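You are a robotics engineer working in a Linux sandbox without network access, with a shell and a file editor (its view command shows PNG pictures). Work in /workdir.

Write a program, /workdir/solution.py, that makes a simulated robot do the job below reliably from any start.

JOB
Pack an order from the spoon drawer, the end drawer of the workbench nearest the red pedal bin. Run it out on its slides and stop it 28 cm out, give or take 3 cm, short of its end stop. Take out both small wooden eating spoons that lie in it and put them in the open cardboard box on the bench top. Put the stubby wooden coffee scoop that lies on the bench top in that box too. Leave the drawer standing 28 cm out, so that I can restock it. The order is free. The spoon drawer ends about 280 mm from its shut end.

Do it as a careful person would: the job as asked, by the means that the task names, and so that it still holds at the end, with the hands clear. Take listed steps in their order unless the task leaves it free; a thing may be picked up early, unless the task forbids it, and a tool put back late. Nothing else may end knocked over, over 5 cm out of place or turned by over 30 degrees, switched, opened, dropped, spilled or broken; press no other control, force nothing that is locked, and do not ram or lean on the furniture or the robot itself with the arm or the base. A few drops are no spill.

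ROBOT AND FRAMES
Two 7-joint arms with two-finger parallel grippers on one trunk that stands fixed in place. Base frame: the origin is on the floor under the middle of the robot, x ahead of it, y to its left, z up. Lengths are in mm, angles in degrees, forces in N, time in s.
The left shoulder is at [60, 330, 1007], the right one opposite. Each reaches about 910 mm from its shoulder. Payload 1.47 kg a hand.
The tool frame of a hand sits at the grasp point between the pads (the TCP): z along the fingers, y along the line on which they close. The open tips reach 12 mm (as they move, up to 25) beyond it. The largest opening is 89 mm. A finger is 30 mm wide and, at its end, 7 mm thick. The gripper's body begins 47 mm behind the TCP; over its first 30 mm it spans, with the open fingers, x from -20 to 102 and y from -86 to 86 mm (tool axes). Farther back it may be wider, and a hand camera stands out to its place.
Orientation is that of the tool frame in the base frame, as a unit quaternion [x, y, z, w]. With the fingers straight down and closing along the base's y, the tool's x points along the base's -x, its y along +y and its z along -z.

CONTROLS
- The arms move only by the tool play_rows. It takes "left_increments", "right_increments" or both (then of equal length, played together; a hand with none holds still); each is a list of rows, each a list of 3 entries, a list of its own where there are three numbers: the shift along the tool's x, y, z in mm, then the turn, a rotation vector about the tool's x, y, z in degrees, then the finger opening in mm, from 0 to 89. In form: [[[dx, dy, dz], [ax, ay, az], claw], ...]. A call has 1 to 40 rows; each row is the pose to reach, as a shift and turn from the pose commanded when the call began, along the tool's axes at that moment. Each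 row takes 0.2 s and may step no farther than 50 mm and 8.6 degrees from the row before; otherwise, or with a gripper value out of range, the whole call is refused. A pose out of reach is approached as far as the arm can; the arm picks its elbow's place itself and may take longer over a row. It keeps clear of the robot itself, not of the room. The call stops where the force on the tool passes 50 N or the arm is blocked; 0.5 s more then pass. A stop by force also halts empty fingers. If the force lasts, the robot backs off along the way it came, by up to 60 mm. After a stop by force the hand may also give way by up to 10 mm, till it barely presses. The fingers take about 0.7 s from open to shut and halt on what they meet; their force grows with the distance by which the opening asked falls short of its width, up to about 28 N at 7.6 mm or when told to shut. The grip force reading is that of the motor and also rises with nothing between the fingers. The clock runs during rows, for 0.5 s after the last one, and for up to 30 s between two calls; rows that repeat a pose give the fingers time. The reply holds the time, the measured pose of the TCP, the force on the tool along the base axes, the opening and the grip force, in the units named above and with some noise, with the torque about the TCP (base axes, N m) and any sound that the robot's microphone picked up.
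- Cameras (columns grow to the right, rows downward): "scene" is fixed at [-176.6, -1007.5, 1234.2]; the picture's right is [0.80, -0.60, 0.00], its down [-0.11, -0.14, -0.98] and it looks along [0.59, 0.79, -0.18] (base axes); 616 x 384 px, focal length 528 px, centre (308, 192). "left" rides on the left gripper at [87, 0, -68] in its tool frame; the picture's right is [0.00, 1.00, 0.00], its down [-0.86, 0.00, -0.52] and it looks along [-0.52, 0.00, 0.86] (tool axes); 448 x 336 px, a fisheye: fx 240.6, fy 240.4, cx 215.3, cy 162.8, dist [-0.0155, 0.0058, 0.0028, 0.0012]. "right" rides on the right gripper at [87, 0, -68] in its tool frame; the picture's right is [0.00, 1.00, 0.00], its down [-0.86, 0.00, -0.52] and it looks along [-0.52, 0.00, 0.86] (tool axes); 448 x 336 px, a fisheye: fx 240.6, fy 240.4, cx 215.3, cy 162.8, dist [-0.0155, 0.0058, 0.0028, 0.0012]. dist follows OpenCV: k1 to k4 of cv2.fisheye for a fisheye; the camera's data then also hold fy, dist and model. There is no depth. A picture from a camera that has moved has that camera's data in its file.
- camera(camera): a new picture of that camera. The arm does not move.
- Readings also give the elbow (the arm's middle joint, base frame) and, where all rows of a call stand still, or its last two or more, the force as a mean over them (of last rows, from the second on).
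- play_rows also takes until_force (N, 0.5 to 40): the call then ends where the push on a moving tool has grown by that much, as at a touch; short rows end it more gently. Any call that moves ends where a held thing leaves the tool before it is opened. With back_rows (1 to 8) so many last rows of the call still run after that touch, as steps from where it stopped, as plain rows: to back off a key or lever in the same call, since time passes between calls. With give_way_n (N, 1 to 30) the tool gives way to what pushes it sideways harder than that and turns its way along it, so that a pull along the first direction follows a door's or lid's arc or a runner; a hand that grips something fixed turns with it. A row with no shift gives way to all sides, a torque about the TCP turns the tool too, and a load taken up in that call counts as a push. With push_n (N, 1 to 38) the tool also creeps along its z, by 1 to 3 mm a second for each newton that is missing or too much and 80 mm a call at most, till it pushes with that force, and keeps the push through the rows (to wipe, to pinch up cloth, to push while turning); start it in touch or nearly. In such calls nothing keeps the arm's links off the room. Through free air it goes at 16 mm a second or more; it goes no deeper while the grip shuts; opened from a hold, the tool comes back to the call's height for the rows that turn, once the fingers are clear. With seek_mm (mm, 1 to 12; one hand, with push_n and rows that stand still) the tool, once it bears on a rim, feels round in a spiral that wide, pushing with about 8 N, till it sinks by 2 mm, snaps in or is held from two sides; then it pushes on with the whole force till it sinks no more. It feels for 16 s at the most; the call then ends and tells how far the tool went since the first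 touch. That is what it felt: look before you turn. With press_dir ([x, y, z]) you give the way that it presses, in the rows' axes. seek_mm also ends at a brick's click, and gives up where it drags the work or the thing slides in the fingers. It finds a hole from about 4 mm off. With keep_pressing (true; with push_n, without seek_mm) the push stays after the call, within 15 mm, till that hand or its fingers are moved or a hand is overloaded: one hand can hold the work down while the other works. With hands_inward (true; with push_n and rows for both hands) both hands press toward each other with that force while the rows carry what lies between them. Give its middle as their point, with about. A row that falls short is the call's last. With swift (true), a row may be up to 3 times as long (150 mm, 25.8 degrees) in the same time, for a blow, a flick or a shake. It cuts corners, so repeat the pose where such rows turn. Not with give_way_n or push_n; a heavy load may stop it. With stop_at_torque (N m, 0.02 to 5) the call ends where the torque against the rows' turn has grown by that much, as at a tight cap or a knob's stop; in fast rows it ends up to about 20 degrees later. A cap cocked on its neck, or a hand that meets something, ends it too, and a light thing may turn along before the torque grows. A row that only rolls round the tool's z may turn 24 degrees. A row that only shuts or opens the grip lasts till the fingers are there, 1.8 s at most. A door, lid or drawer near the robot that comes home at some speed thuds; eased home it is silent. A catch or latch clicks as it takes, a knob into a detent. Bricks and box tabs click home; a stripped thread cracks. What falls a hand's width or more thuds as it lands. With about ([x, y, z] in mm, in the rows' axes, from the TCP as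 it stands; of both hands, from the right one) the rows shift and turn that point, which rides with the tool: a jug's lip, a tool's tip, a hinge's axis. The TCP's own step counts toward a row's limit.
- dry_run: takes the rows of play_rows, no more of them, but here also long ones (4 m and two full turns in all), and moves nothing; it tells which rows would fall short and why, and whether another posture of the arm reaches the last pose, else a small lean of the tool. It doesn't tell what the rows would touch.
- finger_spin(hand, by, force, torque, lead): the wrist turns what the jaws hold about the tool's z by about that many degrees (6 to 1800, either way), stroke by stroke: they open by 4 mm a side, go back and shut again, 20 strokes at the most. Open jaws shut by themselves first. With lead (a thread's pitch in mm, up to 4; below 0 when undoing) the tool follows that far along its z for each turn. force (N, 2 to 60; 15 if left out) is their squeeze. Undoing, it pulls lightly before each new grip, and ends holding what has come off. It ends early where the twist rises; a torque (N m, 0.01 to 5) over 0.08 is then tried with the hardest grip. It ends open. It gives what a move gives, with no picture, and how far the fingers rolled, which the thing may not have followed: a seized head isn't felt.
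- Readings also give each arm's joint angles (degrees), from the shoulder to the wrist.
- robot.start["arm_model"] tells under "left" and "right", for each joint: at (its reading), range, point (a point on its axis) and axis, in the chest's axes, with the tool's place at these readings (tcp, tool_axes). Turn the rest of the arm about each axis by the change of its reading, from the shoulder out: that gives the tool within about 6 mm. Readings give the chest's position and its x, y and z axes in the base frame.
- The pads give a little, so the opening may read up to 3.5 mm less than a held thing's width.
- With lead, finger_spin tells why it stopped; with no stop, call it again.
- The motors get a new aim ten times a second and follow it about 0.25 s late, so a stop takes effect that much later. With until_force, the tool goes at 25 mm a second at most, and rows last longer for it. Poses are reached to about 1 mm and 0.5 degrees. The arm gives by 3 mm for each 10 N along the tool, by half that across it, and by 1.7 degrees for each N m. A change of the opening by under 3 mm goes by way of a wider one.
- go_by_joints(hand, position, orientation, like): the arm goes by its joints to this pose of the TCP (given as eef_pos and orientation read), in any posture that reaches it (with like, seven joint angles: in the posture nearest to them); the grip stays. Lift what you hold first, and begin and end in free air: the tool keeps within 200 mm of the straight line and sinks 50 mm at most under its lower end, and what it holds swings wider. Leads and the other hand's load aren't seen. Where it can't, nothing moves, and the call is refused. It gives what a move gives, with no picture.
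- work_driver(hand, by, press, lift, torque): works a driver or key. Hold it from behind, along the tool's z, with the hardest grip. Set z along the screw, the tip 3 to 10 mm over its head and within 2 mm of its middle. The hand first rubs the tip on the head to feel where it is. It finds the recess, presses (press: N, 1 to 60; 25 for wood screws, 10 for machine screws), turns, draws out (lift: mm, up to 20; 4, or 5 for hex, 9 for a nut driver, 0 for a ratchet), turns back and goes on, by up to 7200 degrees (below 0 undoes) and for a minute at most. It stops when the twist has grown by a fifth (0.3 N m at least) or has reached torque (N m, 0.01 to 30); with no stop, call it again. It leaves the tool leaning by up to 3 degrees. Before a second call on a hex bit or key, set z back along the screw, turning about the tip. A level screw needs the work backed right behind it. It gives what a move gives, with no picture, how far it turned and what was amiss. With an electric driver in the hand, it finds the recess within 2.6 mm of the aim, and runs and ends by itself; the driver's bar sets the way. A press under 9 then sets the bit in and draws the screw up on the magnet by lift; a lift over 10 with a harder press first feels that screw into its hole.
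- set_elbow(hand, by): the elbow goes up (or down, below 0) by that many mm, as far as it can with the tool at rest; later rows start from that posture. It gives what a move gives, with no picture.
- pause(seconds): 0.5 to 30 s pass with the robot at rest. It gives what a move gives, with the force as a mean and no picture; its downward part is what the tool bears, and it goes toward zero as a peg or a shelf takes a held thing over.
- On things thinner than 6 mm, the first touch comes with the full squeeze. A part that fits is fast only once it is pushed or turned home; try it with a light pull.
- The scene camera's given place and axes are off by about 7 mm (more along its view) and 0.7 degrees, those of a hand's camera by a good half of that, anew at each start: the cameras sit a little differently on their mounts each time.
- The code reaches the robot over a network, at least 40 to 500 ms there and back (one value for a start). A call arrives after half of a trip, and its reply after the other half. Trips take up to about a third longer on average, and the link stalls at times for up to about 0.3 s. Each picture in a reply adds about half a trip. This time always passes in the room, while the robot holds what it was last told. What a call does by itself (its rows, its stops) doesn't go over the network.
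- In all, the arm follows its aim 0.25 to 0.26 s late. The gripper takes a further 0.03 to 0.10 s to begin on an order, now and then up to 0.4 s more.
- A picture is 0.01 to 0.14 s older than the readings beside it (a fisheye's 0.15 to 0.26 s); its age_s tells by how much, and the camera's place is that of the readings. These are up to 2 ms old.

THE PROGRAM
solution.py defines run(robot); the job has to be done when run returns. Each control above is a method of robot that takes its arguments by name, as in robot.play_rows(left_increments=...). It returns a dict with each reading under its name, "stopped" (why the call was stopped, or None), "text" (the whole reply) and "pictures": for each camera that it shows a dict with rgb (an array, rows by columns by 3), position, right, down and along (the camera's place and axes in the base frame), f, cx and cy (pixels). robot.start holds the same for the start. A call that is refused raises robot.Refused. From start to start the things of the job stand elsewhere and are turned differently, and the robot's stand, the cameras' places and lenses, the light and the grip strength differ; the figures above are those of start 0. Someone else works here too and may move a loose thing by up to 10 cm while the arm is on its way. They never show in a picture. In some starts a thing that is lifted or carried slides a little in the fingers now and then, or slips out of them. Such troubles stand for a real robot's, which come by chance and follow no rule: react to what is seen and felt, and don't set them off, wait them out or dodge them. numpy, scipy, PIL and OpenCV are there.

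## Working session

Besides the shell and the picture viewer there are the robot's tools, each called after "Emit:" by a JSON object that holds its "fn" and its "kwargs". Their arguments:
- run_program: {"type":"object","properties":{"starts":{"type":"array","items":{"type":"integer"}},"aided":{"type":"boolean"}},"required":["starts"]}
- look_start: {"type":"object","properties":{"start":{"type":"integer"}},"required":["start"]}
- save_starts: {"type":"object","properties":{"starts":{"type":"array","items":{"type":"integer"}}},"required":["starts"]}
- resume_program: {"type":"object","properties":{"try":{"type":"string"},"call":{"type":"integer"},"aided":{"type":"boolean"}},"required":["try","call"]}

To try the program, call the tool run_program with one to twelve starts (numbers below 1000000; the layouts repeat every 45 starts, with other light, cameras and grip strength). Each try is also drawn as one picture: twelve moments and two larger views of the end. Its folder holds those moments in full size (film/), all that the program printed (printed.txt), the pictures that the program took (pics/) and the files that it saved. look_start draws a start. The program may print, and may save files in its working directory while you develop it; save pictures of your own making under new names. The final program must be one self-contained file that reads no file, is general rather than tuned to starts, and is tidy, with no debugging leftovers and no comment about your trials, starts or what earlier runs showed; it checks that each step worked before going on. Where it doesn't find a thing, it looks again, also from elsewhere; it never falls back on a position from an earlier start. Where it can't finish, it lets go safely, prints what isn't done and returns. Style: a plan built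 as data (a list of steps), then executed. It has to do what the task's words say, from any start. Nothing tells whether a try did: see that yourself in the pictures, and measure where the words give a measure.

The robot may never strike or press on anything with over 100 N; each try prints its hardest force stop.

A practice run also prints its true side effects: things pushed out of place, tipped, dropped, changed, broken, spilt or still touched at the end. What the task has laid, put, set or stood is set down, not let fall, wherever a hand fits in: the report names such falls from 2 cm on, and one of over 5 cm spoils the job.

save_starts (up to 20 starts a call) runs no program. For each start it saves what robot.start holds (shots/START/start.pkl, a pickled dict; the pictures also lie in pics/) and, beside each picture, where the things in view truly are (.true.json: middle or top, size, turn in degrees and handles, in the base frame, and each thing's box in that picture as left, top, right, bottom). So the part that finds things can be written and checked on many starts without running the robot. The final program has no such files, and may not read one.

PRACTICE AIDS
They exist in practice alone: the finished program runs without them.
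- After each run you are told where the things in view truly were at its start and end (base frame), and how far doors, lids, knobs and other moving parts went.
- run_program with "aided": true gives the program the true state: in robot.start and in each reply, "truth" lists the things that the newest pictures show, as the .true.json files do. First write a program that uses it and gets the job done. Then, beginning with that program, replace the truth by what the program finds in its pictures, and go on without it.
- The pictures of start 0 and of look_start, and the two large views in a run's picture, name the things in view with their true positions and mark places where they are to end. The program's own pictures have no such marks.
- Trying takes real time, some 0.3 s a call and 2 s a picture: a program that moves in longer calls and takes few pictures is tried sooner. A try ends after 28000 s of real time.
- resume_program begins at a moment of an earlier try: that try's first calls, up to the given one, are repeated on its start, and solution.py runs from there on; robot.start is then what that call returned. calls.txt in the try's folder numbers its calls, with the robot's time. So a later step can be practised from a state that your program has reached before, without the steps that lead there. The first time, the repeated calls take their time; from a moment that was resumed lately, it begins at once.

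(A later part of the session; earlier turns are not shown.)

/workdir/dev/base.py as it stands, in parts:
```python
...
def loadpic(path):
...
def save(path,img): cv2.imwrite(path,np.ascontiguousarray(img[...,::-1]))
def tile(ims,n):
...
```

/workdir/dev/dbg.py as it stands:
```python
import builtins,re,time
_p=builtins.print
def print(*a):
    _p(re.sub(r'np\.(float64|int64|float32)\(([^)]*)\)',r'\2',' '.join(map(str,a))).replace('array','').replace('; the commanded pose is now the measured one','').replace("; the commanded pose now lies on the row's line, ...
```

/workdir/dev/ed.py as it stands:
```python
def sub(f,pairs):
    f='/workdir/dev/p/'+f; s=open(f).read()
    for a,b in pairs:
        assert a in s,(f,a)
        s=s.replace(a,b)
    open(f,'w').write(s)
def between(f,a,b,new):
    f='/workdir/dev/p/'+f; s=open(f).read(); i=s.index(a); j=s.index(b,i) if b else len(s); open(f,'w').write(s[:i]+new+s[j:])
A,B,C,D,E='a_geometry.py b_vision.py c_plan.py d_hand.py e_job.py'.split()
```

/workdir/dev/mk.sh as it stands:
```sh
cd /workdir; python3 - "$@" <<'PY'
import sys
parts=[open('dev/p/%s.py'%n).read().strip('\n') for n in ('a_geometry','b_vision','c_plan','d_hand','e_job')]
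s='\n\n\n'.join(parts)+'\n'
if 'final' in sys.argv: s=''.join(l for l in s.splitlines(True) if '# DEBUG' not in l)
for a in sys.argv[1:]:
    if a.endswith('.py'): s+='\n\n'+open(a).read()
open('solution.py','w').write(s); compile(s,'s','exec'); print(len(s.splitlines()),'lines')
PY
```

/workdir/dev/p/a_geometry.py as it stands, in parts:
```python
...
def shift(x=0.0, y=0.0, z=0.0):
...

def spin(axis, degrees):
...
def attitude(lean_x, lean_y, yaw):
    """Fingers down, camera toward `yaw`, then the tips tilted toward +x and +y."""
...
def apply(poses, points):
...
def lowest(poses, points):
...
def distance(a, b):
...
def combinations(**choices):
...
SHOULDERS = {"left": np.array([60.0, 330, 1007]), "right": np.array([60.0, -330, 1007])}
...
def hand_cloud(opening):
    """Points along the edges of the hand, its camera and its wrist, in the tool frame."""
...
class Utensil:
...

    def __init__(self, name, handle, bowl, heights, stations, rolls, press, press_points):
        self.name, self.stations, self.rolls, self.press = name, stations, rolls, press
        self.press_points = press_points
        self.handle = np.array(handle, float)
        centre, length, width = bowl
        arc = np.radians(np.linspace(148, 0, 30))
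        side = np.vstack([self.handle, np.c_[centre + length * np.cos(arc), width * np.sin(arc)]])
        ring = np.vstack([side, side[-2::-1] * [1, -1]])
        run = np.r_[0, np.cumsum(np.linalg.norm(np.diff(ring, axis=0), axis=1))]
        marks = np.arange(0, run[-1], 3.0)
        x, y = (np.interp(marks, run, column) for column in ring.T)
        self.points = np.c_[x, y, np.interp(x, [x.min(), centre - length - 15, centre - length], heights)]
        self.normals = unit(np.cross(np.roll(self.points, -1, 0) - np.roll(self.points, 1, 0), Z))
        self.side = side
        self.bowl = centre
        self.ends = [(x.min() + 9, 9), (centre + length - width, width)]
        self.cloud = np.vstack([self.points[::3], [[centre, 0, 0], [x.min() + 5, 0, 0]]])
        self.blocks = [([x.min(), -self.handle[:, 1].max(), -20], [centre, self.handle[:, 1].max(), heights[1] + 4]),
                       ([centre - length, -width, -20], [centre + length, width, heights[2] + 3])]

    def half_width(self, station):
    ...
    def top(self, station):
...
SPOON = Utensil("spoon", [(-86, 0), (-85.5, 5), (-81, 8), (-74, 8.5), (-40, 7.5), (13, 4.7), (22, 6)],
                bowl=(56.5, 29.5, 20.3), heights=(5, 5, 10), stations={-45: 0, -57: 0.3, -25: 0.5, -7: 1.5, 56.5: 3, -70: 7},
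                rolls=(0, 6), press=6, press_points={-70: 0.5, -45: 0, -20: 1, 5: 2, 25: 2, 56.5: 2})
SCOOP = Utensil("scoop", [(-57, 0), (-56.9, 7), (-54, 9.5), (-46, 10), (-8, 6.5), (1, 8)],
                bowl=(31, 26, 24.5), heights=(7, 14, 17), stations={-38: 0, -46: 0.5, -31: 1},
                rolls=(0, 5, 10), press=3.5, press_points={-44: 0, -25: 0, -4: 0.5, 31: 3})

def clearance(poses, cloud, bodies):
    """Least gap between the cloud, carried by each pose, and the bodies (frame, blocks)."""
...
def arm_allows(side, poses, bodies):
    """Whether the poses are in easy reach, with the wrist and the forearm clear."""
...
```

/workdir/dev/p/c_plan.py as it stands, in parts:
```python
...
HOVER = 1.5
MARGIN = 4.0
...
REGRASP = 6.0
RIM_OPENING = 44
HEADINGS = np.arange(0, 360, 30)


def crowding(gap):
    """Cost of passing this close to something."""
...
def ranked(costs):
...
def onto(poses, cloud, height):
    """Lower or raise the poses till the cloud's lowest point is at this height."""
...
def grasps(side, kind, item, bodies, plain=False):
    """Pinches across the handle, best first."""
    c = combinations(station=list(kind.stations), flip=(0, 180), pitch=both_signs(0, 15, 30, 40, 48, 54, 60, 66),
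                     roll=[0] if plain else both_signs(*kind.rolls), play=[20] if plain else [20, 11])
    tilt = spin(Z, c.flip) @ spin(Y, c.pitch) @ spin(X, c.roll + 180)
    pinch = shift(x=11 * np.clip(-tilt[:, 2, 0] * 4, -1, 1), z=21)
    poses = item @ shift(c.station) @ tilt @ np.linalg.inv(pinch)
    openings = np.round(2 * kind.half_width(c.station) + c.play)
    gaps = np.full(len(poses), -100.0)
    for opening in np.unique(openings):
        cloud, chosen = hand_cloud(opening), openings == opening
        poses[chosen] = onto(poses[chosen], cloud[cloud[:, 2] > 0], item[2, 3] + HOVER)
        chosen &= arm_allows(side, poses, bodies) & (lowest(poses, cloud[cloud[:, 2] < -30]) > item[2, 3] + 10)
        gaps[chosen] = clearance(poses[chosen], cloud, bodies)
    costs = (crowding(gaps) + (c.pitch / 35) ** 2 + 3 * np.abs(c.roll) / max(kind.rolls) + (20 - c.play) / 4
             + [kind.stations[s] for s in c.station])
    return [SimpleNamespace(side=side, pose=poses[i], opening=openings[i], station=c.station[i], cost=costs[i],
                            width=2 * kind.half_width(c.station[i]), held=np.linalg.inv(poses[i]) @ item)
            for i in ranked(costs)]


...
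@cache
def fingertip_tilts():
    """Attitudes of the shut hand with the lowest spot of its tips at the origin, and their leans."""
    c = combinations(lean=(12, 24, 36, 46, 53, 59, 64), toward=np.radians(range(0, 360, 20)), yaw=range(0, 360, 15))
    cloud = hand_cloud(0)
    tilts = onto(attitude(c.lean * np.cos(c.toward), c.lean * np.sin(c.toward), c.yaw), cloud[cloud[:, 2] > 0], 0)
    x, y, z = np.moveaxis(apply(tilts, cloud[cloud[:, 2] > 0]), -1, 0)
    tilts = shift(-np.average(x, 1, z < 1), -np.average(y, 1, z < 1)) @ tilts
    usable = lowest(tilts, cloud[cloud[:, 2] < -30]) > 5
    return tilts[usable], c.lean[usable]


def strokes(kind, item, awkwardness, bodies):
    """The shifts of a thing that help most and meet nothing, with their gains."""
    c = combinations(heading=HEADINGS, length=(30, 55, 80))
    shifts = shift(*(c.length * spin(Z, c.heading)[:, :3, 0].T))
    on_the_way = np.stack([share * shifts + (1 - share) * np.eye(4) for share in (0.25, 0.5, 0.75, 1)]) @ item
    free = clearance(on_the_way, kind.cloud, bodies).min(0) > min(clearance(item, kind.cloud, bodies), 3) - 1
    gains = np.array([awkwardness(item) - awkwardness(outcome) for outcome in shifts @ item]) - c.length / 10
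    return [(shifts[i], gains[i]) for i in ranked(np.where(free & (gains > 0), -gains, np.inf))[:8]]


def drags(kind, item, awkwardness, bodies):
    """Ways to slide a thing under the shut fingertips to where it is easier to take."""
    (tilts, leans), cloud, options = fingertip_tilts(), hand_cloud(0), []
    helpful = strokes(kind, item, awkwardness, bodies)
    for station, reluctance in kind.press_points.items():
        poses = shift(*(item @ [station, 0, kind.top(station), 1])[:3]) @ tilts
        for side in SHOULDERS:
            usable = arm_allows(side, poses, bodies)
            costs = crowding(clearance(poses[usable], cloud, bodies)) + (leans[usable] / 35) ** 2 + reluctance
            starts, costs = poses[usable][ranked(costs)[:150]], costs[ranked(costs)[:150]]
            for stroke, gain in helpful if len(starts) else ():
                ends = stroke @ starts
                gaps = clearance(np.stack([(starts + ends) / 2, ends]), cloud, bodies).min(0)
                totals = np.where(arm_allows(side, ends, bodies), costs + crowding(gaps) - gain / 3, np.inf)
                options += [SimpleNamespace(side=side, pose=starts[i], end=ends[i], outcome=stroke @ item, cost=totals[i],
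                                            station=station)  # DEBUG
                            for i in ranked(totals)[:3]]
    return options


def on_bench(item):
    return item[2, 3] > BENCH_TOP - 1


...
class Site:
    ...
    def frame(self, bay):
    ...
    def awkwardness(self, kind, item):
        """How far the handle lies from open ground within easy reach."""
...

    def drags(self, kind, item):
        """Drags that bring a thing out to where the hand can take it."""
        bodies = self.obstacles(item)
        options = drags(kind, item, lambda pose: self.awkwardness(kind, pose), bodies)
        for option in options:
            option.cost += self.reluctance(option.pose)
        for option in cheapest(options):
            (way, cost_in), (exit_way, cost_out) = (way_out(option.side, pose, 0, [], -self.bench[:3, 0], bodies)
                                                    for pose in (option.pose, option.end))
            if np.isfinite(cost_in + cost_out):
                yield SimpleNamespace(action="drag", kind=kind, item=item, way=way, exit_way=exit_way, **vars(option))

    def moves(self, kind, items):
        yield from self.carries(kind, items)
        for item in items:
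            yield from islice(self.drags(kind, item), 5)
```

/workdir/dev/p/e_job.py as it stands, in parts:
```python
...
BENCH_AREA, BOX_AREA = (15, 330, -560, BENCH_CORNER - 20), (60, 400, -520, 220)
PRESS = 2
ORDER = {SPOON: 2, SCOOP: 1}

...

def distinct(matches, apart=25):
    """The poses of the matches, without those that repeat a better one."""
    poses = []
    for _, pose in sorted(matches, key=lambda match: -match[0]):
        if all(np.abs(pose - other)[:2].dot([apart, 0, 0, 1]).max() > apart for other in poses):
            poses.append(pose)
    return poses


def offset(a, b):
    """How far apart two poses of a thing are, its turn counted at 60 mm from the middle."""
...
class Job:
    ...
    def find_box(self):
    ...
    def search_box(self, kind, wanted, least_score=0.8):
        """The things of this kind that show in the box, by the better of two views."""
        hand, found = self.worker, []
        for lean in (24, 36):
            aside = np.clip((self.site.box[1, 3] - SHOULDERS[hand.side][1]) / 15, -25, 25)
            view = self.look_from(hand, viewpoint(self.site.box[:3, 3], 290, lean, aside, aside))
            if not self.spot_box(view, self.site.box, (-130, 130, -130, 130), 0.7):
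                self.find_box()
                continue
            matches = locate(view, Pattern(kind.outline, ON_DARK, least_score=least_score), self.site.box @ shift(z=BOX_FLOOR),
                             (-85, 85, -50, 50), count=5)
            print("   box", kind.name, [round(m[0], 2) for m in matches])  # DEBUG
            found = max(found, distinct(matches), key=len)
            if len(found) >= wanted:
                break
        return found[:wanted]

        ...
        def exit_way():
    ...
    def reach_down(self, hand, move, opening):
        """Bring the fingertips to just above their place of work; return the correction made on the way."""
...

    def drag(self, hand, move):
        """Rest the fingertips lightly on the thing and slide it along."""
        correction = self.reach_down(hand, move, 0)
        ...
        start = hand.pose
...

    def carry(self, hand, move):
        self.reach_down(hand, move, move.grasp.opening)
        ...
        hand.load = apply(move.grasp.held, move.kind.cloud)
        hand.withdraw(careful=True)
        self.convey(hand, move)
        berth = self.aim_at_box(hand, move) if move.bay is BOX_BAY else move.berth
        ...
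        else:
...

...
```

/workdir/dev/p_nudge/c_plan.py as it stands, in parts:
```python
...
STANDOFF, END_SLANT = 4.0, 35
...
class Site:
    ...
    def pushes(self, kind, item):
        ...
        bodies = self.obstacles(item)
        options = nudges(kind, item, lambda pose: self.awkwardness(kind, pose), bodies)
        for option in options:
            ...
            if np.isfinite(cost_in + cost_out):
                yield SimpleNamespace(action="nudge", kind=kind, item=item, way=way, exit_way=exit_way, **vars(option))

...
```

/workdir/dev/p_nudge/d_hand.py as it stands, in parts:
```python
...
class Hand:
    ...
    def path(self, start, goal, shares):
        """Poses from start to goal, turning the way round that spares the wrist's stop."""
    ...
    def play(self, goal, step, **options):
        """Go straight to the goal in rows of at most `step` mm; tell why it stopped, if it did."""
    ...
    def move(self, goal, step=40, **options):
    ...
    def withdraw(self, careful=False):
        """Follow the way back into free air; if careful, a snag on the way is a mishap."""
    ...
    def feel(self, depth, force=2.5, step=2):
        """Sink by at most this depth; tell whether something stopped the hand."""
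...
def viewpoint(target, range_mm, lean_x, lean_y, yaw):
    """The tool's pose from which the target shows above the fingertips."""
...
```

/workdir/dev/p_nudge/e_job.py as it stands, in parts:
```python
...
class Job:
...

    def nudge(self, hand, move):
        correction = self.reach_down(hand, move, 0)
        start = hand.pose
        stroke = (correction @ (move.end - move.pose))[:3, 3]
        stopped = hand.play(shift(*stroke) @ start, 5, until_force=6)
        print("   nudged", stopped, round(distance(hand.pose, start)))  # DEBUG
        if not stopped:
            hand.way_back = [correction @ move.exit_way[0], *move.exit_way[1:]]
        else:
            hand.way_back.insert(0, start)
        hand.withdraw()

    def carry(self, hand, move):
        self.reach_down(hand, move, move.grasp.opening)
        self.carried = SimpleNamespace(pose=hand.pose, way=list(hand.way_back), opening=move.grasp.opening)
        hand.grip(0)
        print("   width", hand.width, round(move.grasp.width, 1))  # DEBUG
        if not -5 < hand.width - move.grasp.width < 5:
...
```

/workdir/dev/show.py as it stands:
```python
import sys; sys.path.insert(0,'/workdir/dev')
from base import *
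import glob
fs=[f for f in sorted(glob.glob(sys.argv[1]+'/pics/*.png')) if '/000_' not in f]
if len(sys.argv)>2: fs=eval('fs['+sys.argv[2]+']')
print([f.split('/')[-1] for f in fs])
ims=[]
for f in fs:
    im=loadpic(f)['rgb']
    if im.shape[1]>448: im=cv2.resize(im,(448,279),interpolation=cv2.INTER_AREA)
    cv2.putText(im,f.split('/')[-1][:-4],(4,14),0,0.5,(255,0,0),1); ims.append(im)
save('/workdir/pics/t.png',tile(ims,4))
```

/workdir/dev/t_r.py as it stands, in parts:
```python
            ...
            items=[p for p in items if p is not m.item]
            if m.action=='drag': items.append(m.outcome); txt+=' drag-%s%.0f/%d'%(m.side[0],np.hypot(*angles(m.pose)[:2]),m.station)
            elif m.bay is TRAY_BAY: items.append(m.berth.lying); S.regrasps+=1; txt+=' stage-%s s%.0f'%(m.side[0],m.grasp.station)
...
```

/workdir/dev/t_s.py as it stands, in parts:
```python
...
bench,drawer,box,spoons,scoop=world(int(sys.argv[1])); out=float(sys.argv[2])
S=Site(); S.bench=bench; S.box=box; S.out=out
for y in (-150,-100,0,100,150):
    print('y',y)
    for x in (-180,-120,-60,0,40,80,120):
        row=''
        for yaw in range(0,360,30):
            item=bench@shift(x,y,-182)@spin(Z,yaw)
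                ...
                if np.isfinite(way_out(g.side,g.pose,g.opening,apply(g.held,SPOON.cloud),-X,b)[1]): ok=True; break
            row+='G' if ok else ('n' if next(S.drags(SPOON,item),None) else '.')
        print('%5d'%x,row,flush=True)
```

```bash
cd /workdir; for s in 79 80; do echo == $s; grep -E "^ ?(spoon|scoop|touch|dragged|pack|slid|The|rim|box at)" runs/031_start$s/printed.txt | cut -c1-170 | head -52; done
```

```text
== 79
 slid 277.9 None [3.5, 1.7, 2.7] [ 45. 0. -89.]
The drawer stands 278 mm out.
 rim 18.4 [-0.7, -0.5, 1.6] 27.7
 slid None 0.39815209939453133 [0.4, -0.5, -1.2]
 box at [ 69.2 -35.6] 79
pack both spoons, attempt 1: the box did not follow the hand
 rim 17.6 [-0.6, 1.0, 0.4] 27.8
 slid None 1.1667040711771768 [1.0, 0.6, 2.3]
 box at [0.9 1.1] 2
 spoon [([ 73., 60., -182.]), ([ 80., -71., -182.])] ('right', 'carry', 19, ([ 40., -1., 179.]), (56.5, False, 0, ([ -6., 10., -60.])))
 spoon [([-108., -1., -182.]), ([ 73., 60., -182.])] ('right', 'carry', 3, ([ 8., -13., -58.]), (-57.0, True, 8, ([ 12., 24., 127.])))
pack both spoons, attempt 2: the right hand did not arrive (stopped in row 1 (right hand): the held thing left the tool)
 spoon [([-153., 32., -182.]), ([ 73., 60., -182.])] ('right', 'carry', 23, ([-18., 35., 118.]), (-7.0, False, 1, ([-0., 48., 90.])))
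pack both spoons, attempt 3: the fingers missed the spoon
 spoon [([-152., 32., -182.]), ([ 73., 60., -182.])] ('right', 'carry', 23, ([-18., 36., -63.]), (-7.0, False, 2, ([ -0., 36., -90.])))
pack both spoons, attempt 4: the fingers missed the spoon
 spoon [([ 73., 60., -182.]), ([-152., 33., -182.])] ('left', 'carry', 24, ([ -7., 13., -64.]), (56.5, False, 1, ([ -6., -10., 60.])))
pack both spoons, attempt 5: the left hand did not arrive (stopped in row 13 (left hand): the held thing left the tool)
 spoon [([ -75., 59., -182.]), ([ 73., 61., -182.])] ('right', 'carry', 2, ([12., 27., 66.]), (-45.0, True, 6, ([ 13., 24., 127.])))
 spoon [([ 73., 60., -182.])] None
 slid 303.4 None [3.4, 1.0, 0.2] [ 45. 0. -90.]
 spoon [([ 47., 61., -182.])] ('left', 'drag', -24, ([ 53., 0., -120.]), False)
 touch 7.4 [-0.1, -0.4, -0.1]
 dragged None [-0.8 0.8 -6.2] [0.6, -0.3, -0.1]
 spoon [([ 25., 48., -182.])] ('left', 'drag', -22, ([ 46., 0., 150.]), False)
pack both spoons, attempt 6: the spoon is not where it was seen
 spoon [([ 25., 48., -182.])] ('left', 'drag', -22, ([ 46., 0., -150.]), False)
 touch 7.2 [0.3, 0.5, 0.6]
 dragged None [-0.3 -0.4 -1.5] [-0.1, 0.6, 0.3]
 spoon [([ -37., 26., -182.])] ('left', 'carry', 12, ([ 4., -14., -74.]), (-57.0, False, 1, ([ 6., -10., -60.])))
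pack both spoons, attempt 7: the left hand did not arrive (stopped in row 11 (left hand): the held thing left the tool)
 spoon [([-114., 13., -182.])] ('right', 'carry', 4, ([ 20., -22., -48.]), (-45.0, True, 6, ([ 12., 24., 127.])))
pack both spoons, attempt 8: the right hand did not arrive (stopped in row 10 (right hand): the held thing left the tool)
 spoon [([-124., 59., -182.])] ('right', 'carry', 9, ([10., 12., 28.]), (-57.0, True, 7, ([ 12., 24., 127.])))
pack both spoons, attempt 9: the right hand did not arrive (stopped in row 8 (right hand): the held thing left the tool)
 spoon [([-171., 39., -182.])] ('left', 'carry', 12, ([-13., -8., 30.]), (-25.0, False, 2, ([ 0., -12., 90.])))
pack both spoons, attempt 10: the left hand did not arrive (stopped in row 3 (left hand): the held thing left the tool)
 spoon [([-169., 32., -182.])] ('left', 'carry', 13, ([ -24., -18., -144.]), (-25.0, False, 3, ([ 0., -24., -90.])))
pack both spoons, attempt 11: the left hand did not arrive (stopped in row 11 (left hand): the held thing left the tool)
 spoon [([-109., -18., -182.])] ('right', 'carry', 5, ([ 6., 29., 78.]), (-45.0, True, 6, ([ 12., 24., 127.])))
 scoop [([172., 227., 0.])] ('left', 'carry', 13, ([ 17., -36., -71.]), (-38, False, 0, ([ -9., -35., -105.])))
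 scoop [([-142., 4., -182.])] None
pack the coffee scoop, attempt 1: the hands cannot get at the scoop
 rim 18.1 [0.1, 0.2, 0.1] 27.7
 slid None 0.5284071036132606 [-1.9, -0.7, 2.4]
 box at [3.5 2. ] 6
 slid 280.6 None [-3.1, -0.2, 0.4] [ 45. 0. -90.]
The drawer stands 281 mm out.
== 80
 slid 277.2 None [2.7, -3.0, 0.5] [ 45. 0. -90.]
The drawer stands 277 mm out.
 spoon [([ 92., 20., -182.]), ([ 70., -144., -182.])] ('left', 'drag', -41, ([ 41., -34., -165.]), False)
 touch 9.1 [-0.6, -0.4, 0.6]
 dragged None [ 0.8 0.5 -9.2] [-0.7, 2.0, 5.8]
 spoon [([ 52., 20., -182.]), ([ 25., -139., -182.])] ('left', 'drag', -22, ([ 53., 0., -120.]), False)
 touch 7.9 [0.8, 0.4, 1.1]
 dragged None [-0.7 -0.1 -8.1] [-0.1, -0.6, 1.5]
 spoon [([ 31., 19., -182.]), ([ 24., -140., -182.])] ('left', 'drag', -22, ([ 46., 0., -135.]), False)
 touch 7.7 [0.0, 0.1, 1.3]
 dragged None [ 0.5 0.4 -7. ] [-0.1, 0.1, -0.3]
 spoon [([ 7., 21., -182.]), ([ 21., -139., -182.])] ('left', 'drag', -15, ([ 36., 0., 180.]), False)
 touch 10.3 [-0.6, -0.8, 1.5]
 dragged None [-1.1 0.9 -6.3] [-0.4, 0.0, 0.1]
 spoon [([ -9., 20., -182.]), ([ 20., -139., -182.])] ('right', 'carry', 16, ([ 9., 60., 85.]), (-7.0, True, 12, ([ 39., 3., -52.])))
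pack both spoons, attempt 1: the fingers missed the spoon
 spoon [([ -9., 20., -182.]), ([ 20., -140., -182.])] ('right', 'carry', 26, ([ 9., 60., 85.]), (-7.0, True, 12, ([ 39., 3., -52.])))
pack both spoons, attempt 2: the fingers missed the spoon
 spoon [([ -8., 21., -182.]), ([ 20., -139., -182.])] ('left', 'drag', -12, ([ 24., 0., -90.]), False)
pack both spoons, attempt 3: the fingertips missed the spoon
 spoon [([ -96., 33., -182.]), ([ 20., -139., -182.])] ('right', 'carry', 2, ([ -5., 30., 100.]), (-45.0, True, 6, ([ 23., 14., -33.])))
pack both spoons, attempt 4: the right hand did not arrive (stopped in row 3 (right hand): the held thing left the tool)
 spoon [([ -92., 19., -182.]), ([ 20., -139., -182.])] ('right', 'carry', 3, ([ -3., 15., 103.]), (-57.0, True, 8, ([ 23., 14., -33.])))
pack both spoons, attempt 5: the right hand did not arrive (stopped in row 15 (right hand): the held thing left the tool)
 spoon [([ -80., -14., -182.]), ([ 20., -139., -182.])] ('right', 'carry', 3, ([-2., 15., 99.]), (-57.0, True, 8, ([ 23., 14., -33.])))
pack both spoons, attempt 6: the spoon did not come down (stopped in row 1 (right hand): the held thing left the tool)
 spoon [([ 20., -140., -182.])] ('right', 'drag', -39, ([ 18., -31., -165.]), False)
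 touch 8.2 [1.4, -0.6, 0.1]
 dragged None [-0.3 -0.5 -9.1] [-1.2, -0.5, 2.6]
 spoon [([ 16., -132., -182.])] ('left', 'drag', -33, ([24., -0., 75.]), False)
 touch 7.9 [-0.3, -0.3, 0.7]
 dragged None [-0.4 0. -8.6] [-1.4, 0.1, 3.3]
 spoon [([ 7., -117., -182.])] ('left', 'drag', -21, ([ 12., 0., -105.]), False)
 touch 8.2 [-0.3, 0.7, 0.3]
 dragged None [-0.2 0.1 -7.2] [-0.1, 0.1, -0.4]
 spoon [([ -11., -109., -182.])] ('left', 'carry', 17, ([ 0., -6., -176.]), (-57.0, False, 1, ([ -6., -10., -120.])))
 spoon [([-114., 3., -182.])] ('right', 'carry', 2, ([13., 27., 63.]), (-45.0, True, 6, ([ 23., 14., -33.])))
pack both spoons, attempt 7: the right hand did not arrive (stopped in row 21 (right hand): the held thing left the tool)
 spoon [([ -65., 6., -182.])] ('right', 'carry', 2, ([ 25., -17., -35.]), (-45.0, True, 6, ([ 23., 14., -33.])))
pack both spoons, attempt 8: a spoon is nowhere to be seen
 scoop [([ 87., 129., 0.])] ('left', 'carry', 9, ([ -3., -18., -132.]), (-46, True, 17, ([ 41., -24., -30.])))
pack the coffee scoop, attempt 1: the scoop is not where it was seen
 scoop [([ 87., 129., 0.])] ('left', 'carry', 11, ([ 4., -3., 47.]), (-38, False, 0, ([ 0., 0., 90.])))
pack the coffee scoop, attempt 2: the scoop did not come down (stopped in row 2 (left hand): the held thing left the tool)
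 scoop [([-118., -17., -182.])] ('right', 'carry', 3, ([ 0., 15., 89.]), (-38, True, 10, ([26., -8., 48.])))
pack the coffee scoop, attempt 3: the right hand did not arrive (stopped in row 3 (right hand): the held thing left the tool)
 scoop [([-119., -31., -182.])] ('right', 'carry', 4, ([-0., 30., 90.]), (-31, True, 8, ([33., 1., 50.])))
 slid 282.3 None [-2.9, 0.0, 4.1] [ 45. 0. -90.]
The drawer stands 283 mm out.
```

```bash
cd /workdir; grep -B4 "fingers missed" runs/031_start{79,80}/printed.txt | cut -d- -f2- | cut -c1-150; grep -B5 -A4 "attempt 6" runs/031_start80/printed.txt | cut -c1-150; python3 dev/show.py runs/031_start79 "6:10"; cp pics/t.png pics/t2.png; ls runs/031_start80/pics | grep png | tail -42 | tr '\n' ' '
```

```text
 spoon [([-153., 32., -182.]), ([ 73., 60., -182.])] ('right', 'carry', 23, ([-18., 35., 118.]), (-7.0, False, 1, ([-0., 48., 90.])))
 close [(0.99, 2.2)]
 floor True 0.7
 width 17.6 11.5
runs/031_start79/printed.txt:pack both spoons, attempt 3: the fingers missed the spoon
 spoon [([-152., 32., -182.]), ([ 73., 60., -182.])] ('right', 'carry', 23, ([-18., 36., -63.]), (-7.0, False, 2, ([ -0., 36., -90.])))
 close [(0.94, 3.4), (0.69, 19.1)]
 floor True 0.6
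 width 17.1 11.5
runs/031_start79/printed.txt:pack both spoons, attempt 4: the fingers missed the spoon
-
 dragged None [-1.1 0.9 -6.3] [-0.4, 0.0, 0.1]
 spoon [([ -9., 20., -182.]), ([ 20., -139., -182.])] ('right', 'carry', 16, ([ 9., 60., 85.]), (-7.0, True, 12, ([ 39., 3., -52.])))
 floor True -0.1
 width 17.8 11.5
runs/031_start80/printed.txt:pack both spoons, attempt 1: the fingers missed the spoon
 spoon [([ -9., 20., -182.]), ([ 20., -140., -182.])] ('right', 'carry', 26, ([ 9., 60., 85.]), (-7.0, True, 12, ([ 39., 3., -52.])))
 floor True -0.1
 width 17.7 11.5
runs/031_start80/printed.txt:pack both spoons, attempt 2: the fingers missed the spoon
 close [(0.99, 1.0)]
 floor True -0.5
 width 16.8 16.0
 entry [(0.63, ([-7.8, 6.6]), 12)] 0.52
 laid True 93.8 8 0.3
pack both spoons, attempt 6: the spoon did not come down (stopped in row 1 (right hand): the held thing left the tool)
 spoon [([ 20., -140., -182.])] ('right', 'drag', -39, ([ 18., -31., -165.]), False)
 touch 8.2 [1.4, -0.6, 0.1]
 dragged None [-0.3 -0.5 -9.1] [-1.2, -0.5, 2.6]
 spoon [([ 16., -132., -182.])] ('left', 'drag', -33, ([24., -0., 75.]), False)
['042_left.png', '046_left.png', '065_left.png', '070_left.png']
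583_left.png 587_right.png 593_left.png 596_left.png 599_left.png 602_left.png 605_left.png 608_left.png 611_left.png 614_left.png 617_left.png 620_left.png 623_left.png 628_left.png 631_left.png 636_left.png 643_left.png 649_left.png 655_left.png 674_left.png 677_left.png 680_left.png 683_left.png 686_left.png 689_left.png 697_right.png 714_right.png 719_left.png 724_right.png 729_left.png 732_left.png 740_right.png 752_right.png 758_right.png 763_left.png 767_right.png 772_left.png 775_left.png 778_left.png 781_left.png 784_left.png 797_left.png 
```

View /workdir/pics/t2.png

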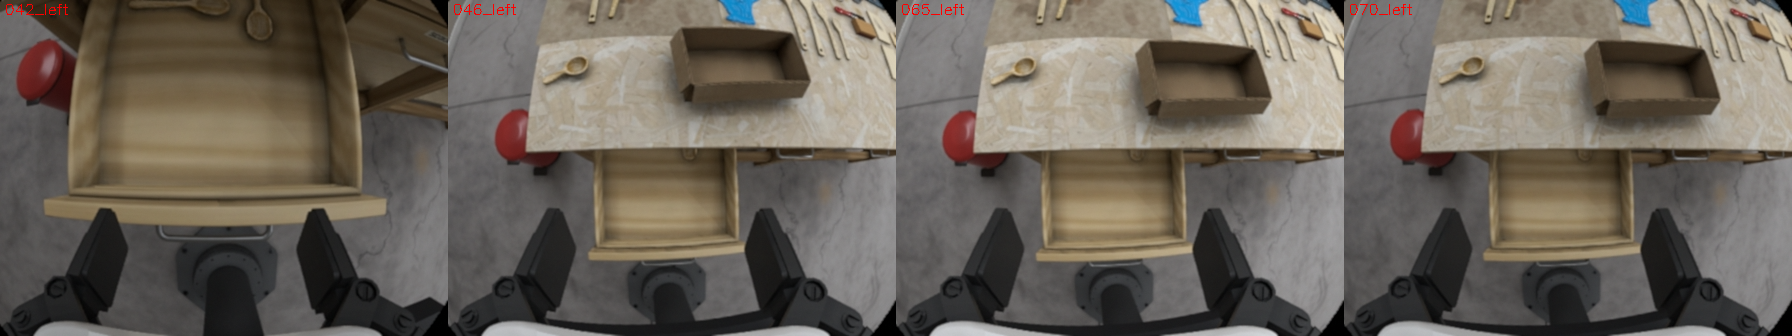

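```bash
cd /workdir; python3 - <<'E'
import sys; sys.path.insert(0,'dev')
from base import *
import glob
fs=[f for f in sorted(glob.glob('runs/031_start80/pics/*.png')) if 'right' in f][-14:]
ims=[]
for f in fs+['runs/031_start80/pics/%s_left.png'%n for n in (636,643,649,655,674,677)]:
    im=loadpic(f)['rgb']; cv2.putText(im,f.split('/')[-1][:-4],(4,14),0,0.5,(255,0,0),1); ims.append(im)
save('pics/t.png',tile(ims,4))
E
```

```text
(no output)
```

View /workdir/pics/t.png

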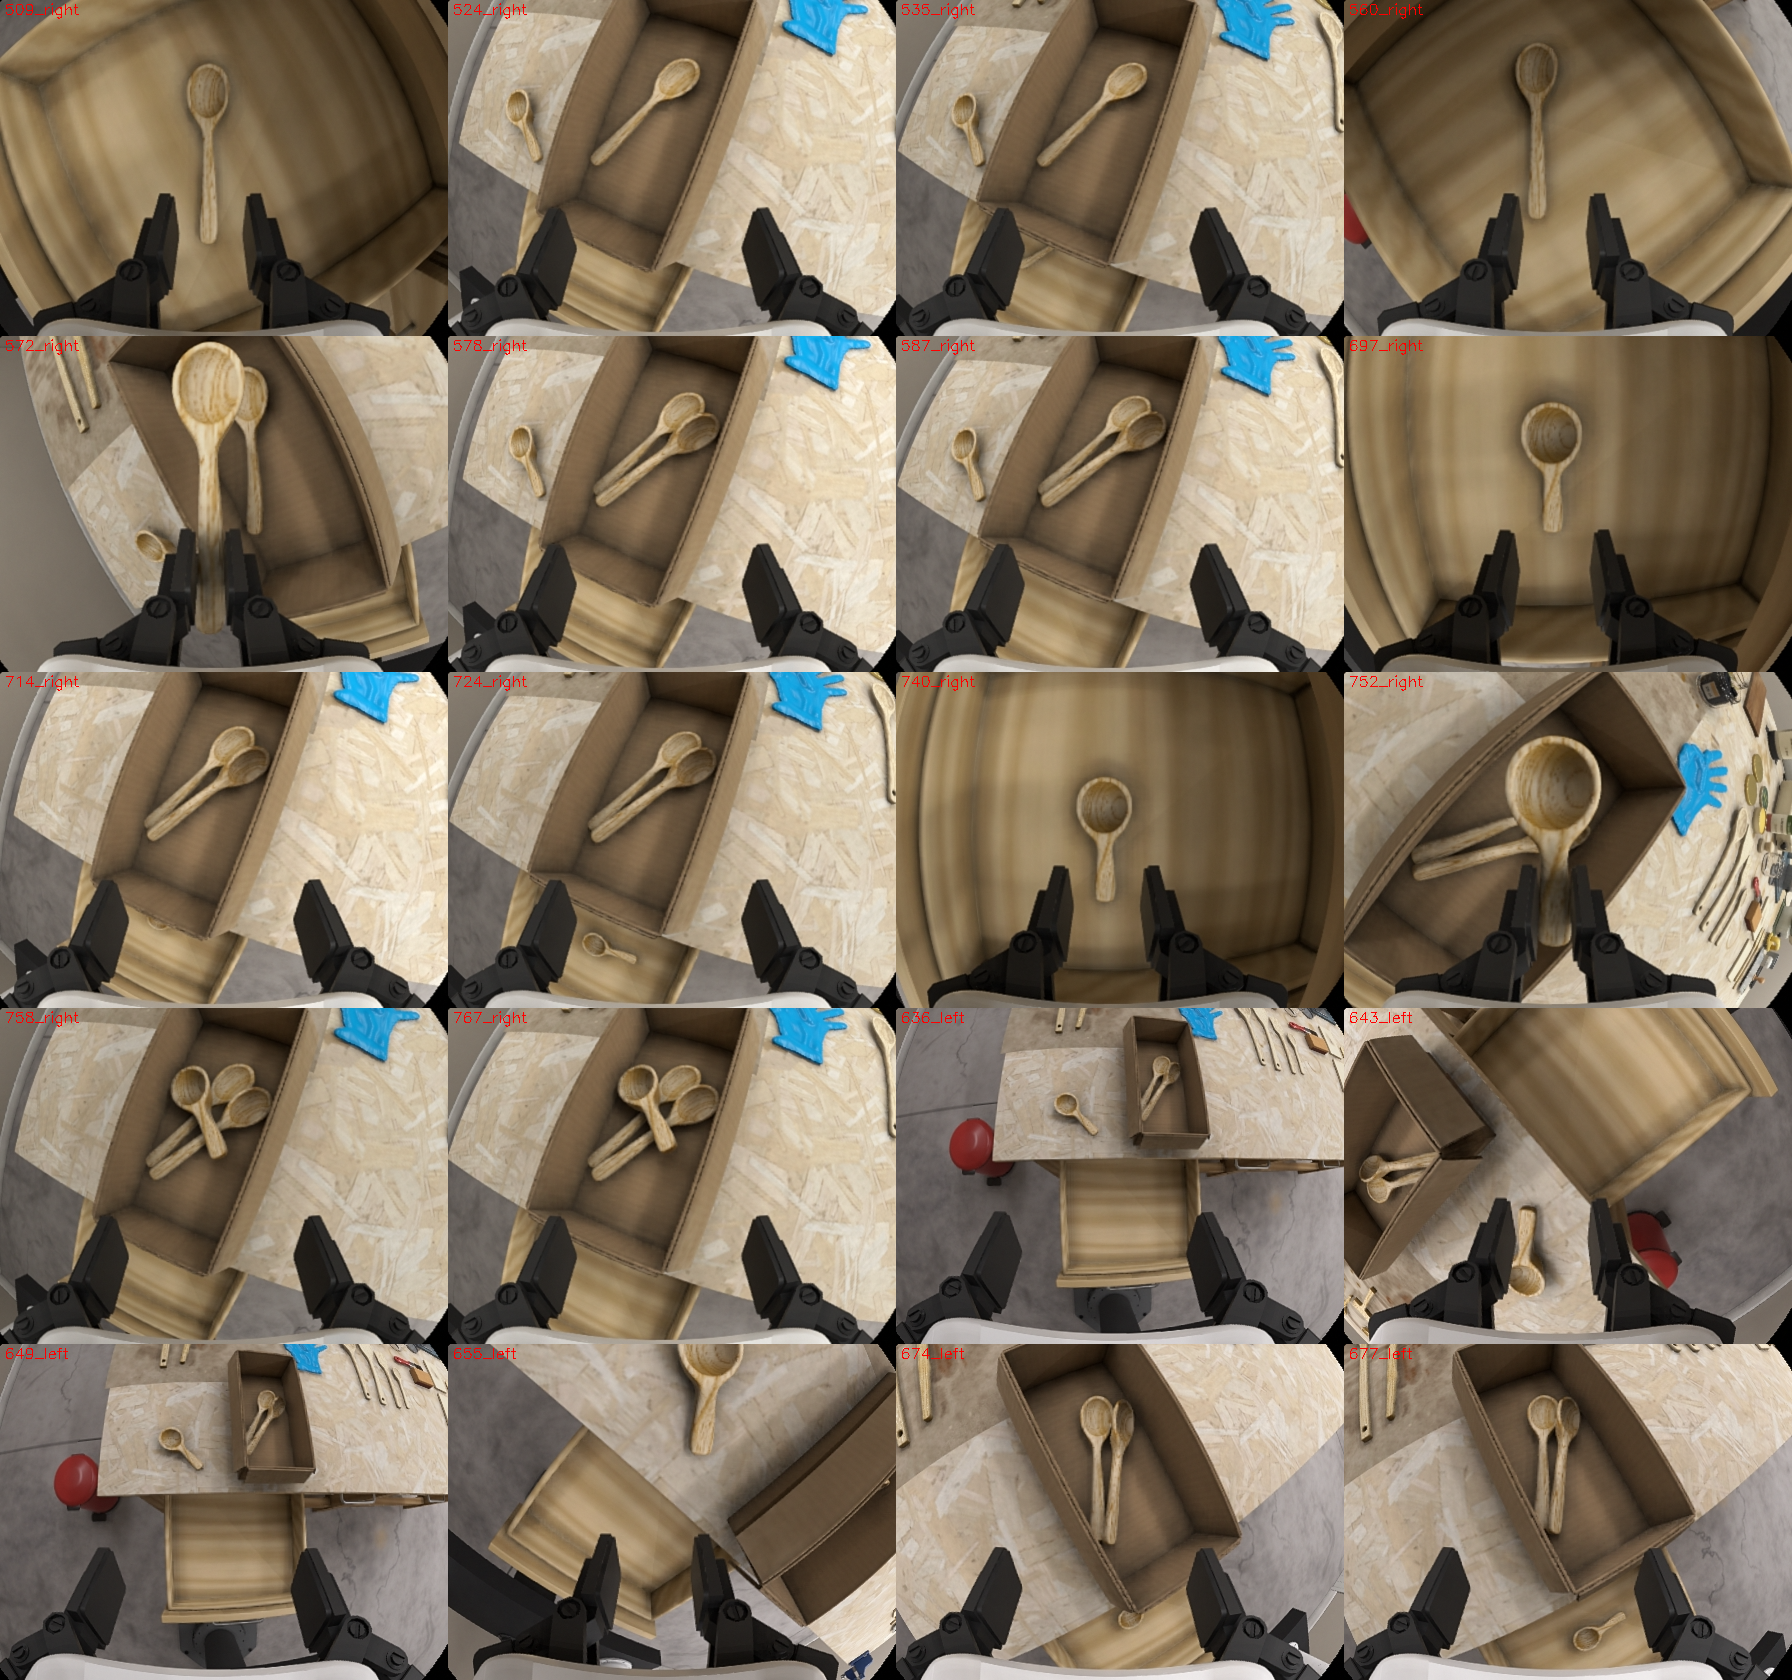

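```bash
cd /workdir; python3 - <<'E'
exec(open('/workdir/dev/ed.py').read())
between(C,"@cache\ndef fingertip_tilts","def on_bench",'''@cache
def fingertip_tilts():
    """Attitudes of the shut hand with its tips just above the ground, and their leans."""
    c = combinations(lean=(0, 12, 24, 36, 46, 53, 59), toward=np.radians(range(0, 360, 20)), yaw=range(0, 360, 15))
    cloud = hand_cloud(0)
    tilts = attitude(c.lean * np.cos(c.toward), c.lean * np.sin(c.toward), c.yaw)
    tilts = onto(tilts, cloud[cloud[:, 2] > 0], HOVER)
    usable = (lowest(tilts, cloud[cloud[:, 2] < -30]) > 8) & ((c.lean > 0) | (c.toward == 0))
    return tilts[usable], c.lean[usable]


@cache
def touches(kind):
    """Where the shut fingertips can push on the side of a thing, in its frame.

    Each has a contact (x into the thing), the hand's poses with their costs, and the
    height from which they feel down. Where room is short, they stand on the handle's
    flank, just behind its crest, and not on the ground beside it.
    """
    (tilts, leans), cloud, found = fingertip_tilts(), hand_cloud(0), []
    tips = np.float32(apply(tilts, cloud[cloud[:, 2] > -5]))
    low = tips[..., 2] < HOVER + 1.2
    lead, middle = np.where(low, tips[..., 0], -np.inf).max(1), np.average(tips[..., 1], 1, low)
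    for station in kind.push_points:
        for sign in (1, -1):
            half = kind.half_width(station)
            contact = shift(station, -sign * half) @ spin(Z, 90 * sign)
            outline = np.float32(apply(np.linalg.inv(contact), kind.points[::2]))
            meets = np.abs((tips[..., 1] - middle[:, None])[..., None] - outline[:, 1]) < 5
            meets &= tips[..., 2:] < outline[:, 2] + 8
            standoff = np.where(meets, tips[..., :1] - outline[:, 0], -np.inf).max((1, 2)) + STANDOFF
            stances = [(-standoff, 0, 0)]
            stances += [(half - bite - lead, kind.top(station), cost) for bite, cost in BITES.items() if half < 10]
            found += [SimpleNamespace(contact=contact, poses=contact @ shift(x, -middle, z) @ tilts, height=z,
                                      costs=(leans / 35) ** 2 + cost) for x, z, cost in stances]
    return found


def pushed(kind, item, contact, stroke, bodies):
    """Where the thing ends when its contact is carried along the stroke; None if it jams."""
    arm, turn = -contact[:3, 3], 0.0
    for _ in range(4):
        lever = (item @ spin(Z, turn))[:3, :3] @ arm
        turn += np.degrees(np.cross(stroke / 4, lever)[2] / (lever @ lever + kind.bowl ** 2))
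    turns = spin(Z, turn + np.array(sorted(range(-24, 25, 4), key=abs)))
    outcomes = shift(*stroke) @ item @ shift(*-arm) @ turns @ shift(*arm)
    free = clearance(outcomes, kind.cloud, bodies) > min(clearance(item, kind.cloud, bodies), 0) - 1
    return outcomes[free.argmax()] if free.any() else None


def nudges(kind, item, awkwardness, bodies):
    """Pushes with the shut fingertips that leave the thing easier to take."""
    cloud, options = hand_cloud(0), []
    for touch in touches(kind):
        direction = (item @ touch.contact)[:3, 0]
        outcomes = {length: pushed(kind, item, touch.contact, length * direction, bodies) for length in (20, 40, 65)}
        gains = {length: awkwardness(item) - awkwardness(outcome)
                 for length, outcome in outcomes.items() if outcome is not None}
        gains = {length: gain for length, gain in gains.items() if gain > 3}
        for side in SHOULDERS if gains else ():
            usable = arm_allows(side, item @ touch.poses, bodies)
            starts, costs = item @ touch.poses[usable], touch.costs[usable]
            gaps = clearance(starts, cloud, bodies)
            for length, gain in gains.items():
                ends, clear = shift(*(length + STANDOFF) * direction) @ starts, gaps >= MARGIN
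                swept = np.stack([ends[clear], shift(z=-touch.height / 2) @ ends[clear]])
                gaps[clear] = np.minimum(gaps[clear], clearance(swept, cloud, bodies).min(0))
                totals = np.where(arm_allows(side, ends, bodies), costs + crowding(gaps) - gain / 3, np.inf)
                options += [SimpleNamespace(side=side, pose=starts[i], end=ends[i], outcome=outcomes[length],
                                            height=touch.height, cost=totals[i]) for i in ranked(totals)[:3]]
    return options


''')
sub(C,[("RIM_OPENING = 44\n","RIM_OPENING = 44\nSTANDOFF = 4.0\nBITES = {4.5: 12, 2.0: 24}\n"),
('''    def drags(self, kind, item):
        """Drags that''','''    def nudges(self, kind, item):
        """Pushes that'''),
("options = drags(kind","options = nudges(kind"),('action="drag"','action="nudge"'),("self.drags(kind, item)","self.nudges(kind, item)"),
("openings = np.round(2 * kind.half_width(c.station) + c.play)","widths = 2 * kind.half_width(c.station[:, None] - [0, 15, 30]).max(1)\n    openings = np.round(widths + c.play)"),
("width=2 * kind.half_width(c.station[i])","width=widths[i]")])
sub(A,[("press, press_points):","press, push_points):"),("self.press_points = press_points","self.push_points = push_points"),
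("press_points={-70: 0.5, -45: 0, -20: 1, 5: 2, 25: 2, 56.5: 2}","push_points=(-66, -43, -18, 8, 56.5)"),
("press_points={-44: 0, -25: 0, -4: 0.5, 31: 3}","push_points=(-42, -18, 31)"),("-31: 1}","-31: 1, 31: 4}")])
between(E,"    def drag(self","    def carry",'''    def nudge(self, hand, move):
        """Feel down behind the thing and push it along at that height."""
        correction = self.reach_down(hand, move, 0)
        hand.feel(move.height + 7, force=1.5)
        height = lowest(hand.pose, hand_cloud(0)) - move.item[2, 3]
        print("   touch", round(height, 1), move.height, hand.reading[hand.side + "_ft_force"])  # DEBUG
        if height < 3:
            hand.move(shift(z=1.5) @ hand.pose)
        start = hand.pose
        hand.way_back.insert(0, shift(z=3) @ correction @ move.pose)
        stopped = hand.play(shift(*(correction @ (move.end - move.pose))[:3, 3]) @ start, 5, until_force=5)
        print("   nudged", stopped, round(distance(hand.pose, start)))  # DEBUG
        if not stopped:
            hand.way_back = [correction @ move.exit_way[0], *move.exit_way[1:]]
        hand.withdraw()

''')
sub(E,[("PRESS = 2\n",""),
('''        hand.withdraw(careful=True)
''','''        self.site.in_drawer = [entry for entry in self.site.in_drawer if entry[1] is not move.item]
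        hand.withdraw(careful=True)
'''),
("viewpoint(self.site.box[:3, 3], 290, lean, aside, aside))","viewpoint(self.site.box[:3, 3], 320, lean, aside, aside))"),
("                self.find_box()\n                continue\n","                self.find_box()\n"),
("for lean in (24, 36):","for lean in (28, 40):"),
("found = max(found, distinct(matches), key=len)","found = max(found, distinct(matches, apart=12), key=len)"),
("        if all(np.abs(pose - other)[:2].dot([apart, 0, 0, 1]).max() > apart for other in poses):","        if all(offset(pose, other) > apart for other in poses):"),
("def distinct(matches, apart=25):","def distinct(matches, apart=30):")])
s=open('/workdir/dev/t_r.py').read().replace("'drag'","'nudge'").replace("' drag-","' nudge-").replace("m.station)","m.height)"); open('/workdir/dev/t_r.py','w').write(s)
s=open('/workdir/dev/t_s.py').read().replace("('n' if next(S.drags(SPOON,item),None) else '.')","(lambda m:'.' if m is None else 'n' if m.height==0 else 't')(next(S.nudges(SPOON,item),None))"); open('/workdir/dev/t_s.py','w').write(s)
E
grep -n "grasp.station" dev/t_r.py | head -2;  sed -i 's/m\.grasp\.height/m.grasp.station/g' dev/t_r.py; (python3 dev/t_r.py "[34,39]" &  python3 dev/t_r.py "[35,2]"; wait)
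```

```text
18:            elif m.bay is TRAY_BAY: items.append(m.berth.lying); S.regrasps+=1; txt+=' stage-%s s%.0f'%(m.side[0],m.grasp.station)
19:            else: S.regrasps=0; S.packed.append((kind,np.linalg.inv(box)@m.berth.lying)); txt+=' %s s%.0f c%.0f f%.0f |'%(m.side[0],m.grasp.station,m.cost,m.berth.fall)
35  nudge-l53/9 r s-57 c7 f12 | PULL nudge-r59/9 nudge-l36/0 r s-45 c5 f6 | l s-38 c9 f17 | t22
34  BOX100/11 PULL stage-l s56 r s-45 c2 f6 | nudge-l53/0 nudge-l24/0 r s-57 c6 f8 | l s-46 c7 f9 | t29
2  stage-r s56 r s-57 c2 f8 | nudge-l53/0 r s-57 c6 f7 | r s31 c9 f8 | t19
39  r s-57 c2 f8 | nudge-l53/9 r s-57 c6 f7 | l s-31 c7 f5 | t18
```

```bash
cd /workdir; sed -i 's/for y in (-150,-100,0,100,150):/for y in eval(sys.argv[3]):/; s/for x in (-180,-120,-60,0,40,80,120):/for x in (-205,-170,-60,0,40,70,100):/; s/range(0,360,30)/range(0,360,20)/' dev/t_s.py; (timeout 560 python3 dev/t_s.py 35 304 "[-148,-110,0]" > /tmp/m1 & timeout 560 python3 dev/t_s.py 39 304 "[148,110,0]" > /tmp/m2; wait); paste /tmp/m1 /tmp/m2 | expand -t 30
```

```text
y -148                        y 148
 -205                          -205                   
 -170                          -170                   
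  -60 t        t                -60 t        t        
    0 t        t                  0 t        t        
   40 t        .                 40 t        .        
   70                            70                   
  100                           100                   
y -110                        y 110
 -205                          -205                   
 -170   G    G   G    G        -170   G    G   G    G 
  -60 GGG    GGGGG    GG        -60 GGG    GGGGG    GG
    0 Gnn    GGnnn    GG          0 nGG    nnnGG    nn
   40 nnn    GGnnn    GG         40 nGG    nnnGG    nn
   70                            70                   
  100                           100                   
y 0                           y 0
 -205     tn       nn          -205     tn       nn   
 -170   GGGGGG   GGGGGG        -170   GGGGGG   GGGGGG 
  -60 GGGGGGGGGGGGGGGGGG        -60 GGGGGGGGGGGGGGGGGG
    0 GGGGnnGGGGGGGnnGGG          0 GGGGnnGGGGGGGnnGGG
   40 GGGnnnnGGGGGnnnnGG         40 GGGnnnnGGGGGnnnnGG
   70    nt.t     t.tn           70    nt.t     t.tn  
  100     ..       ..           100     ..       ..   
```

```bash
cd /workdir; sed -i 's/lean=(0, 12, 24, 36, 46, 53, 59)/lean=(0, 12, 24, 36, 46, 53, 59, 64)/' dev/p/c_plan.py; sh dev/mk.sh dev/dbg.py
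```

```text
1491 lines
```

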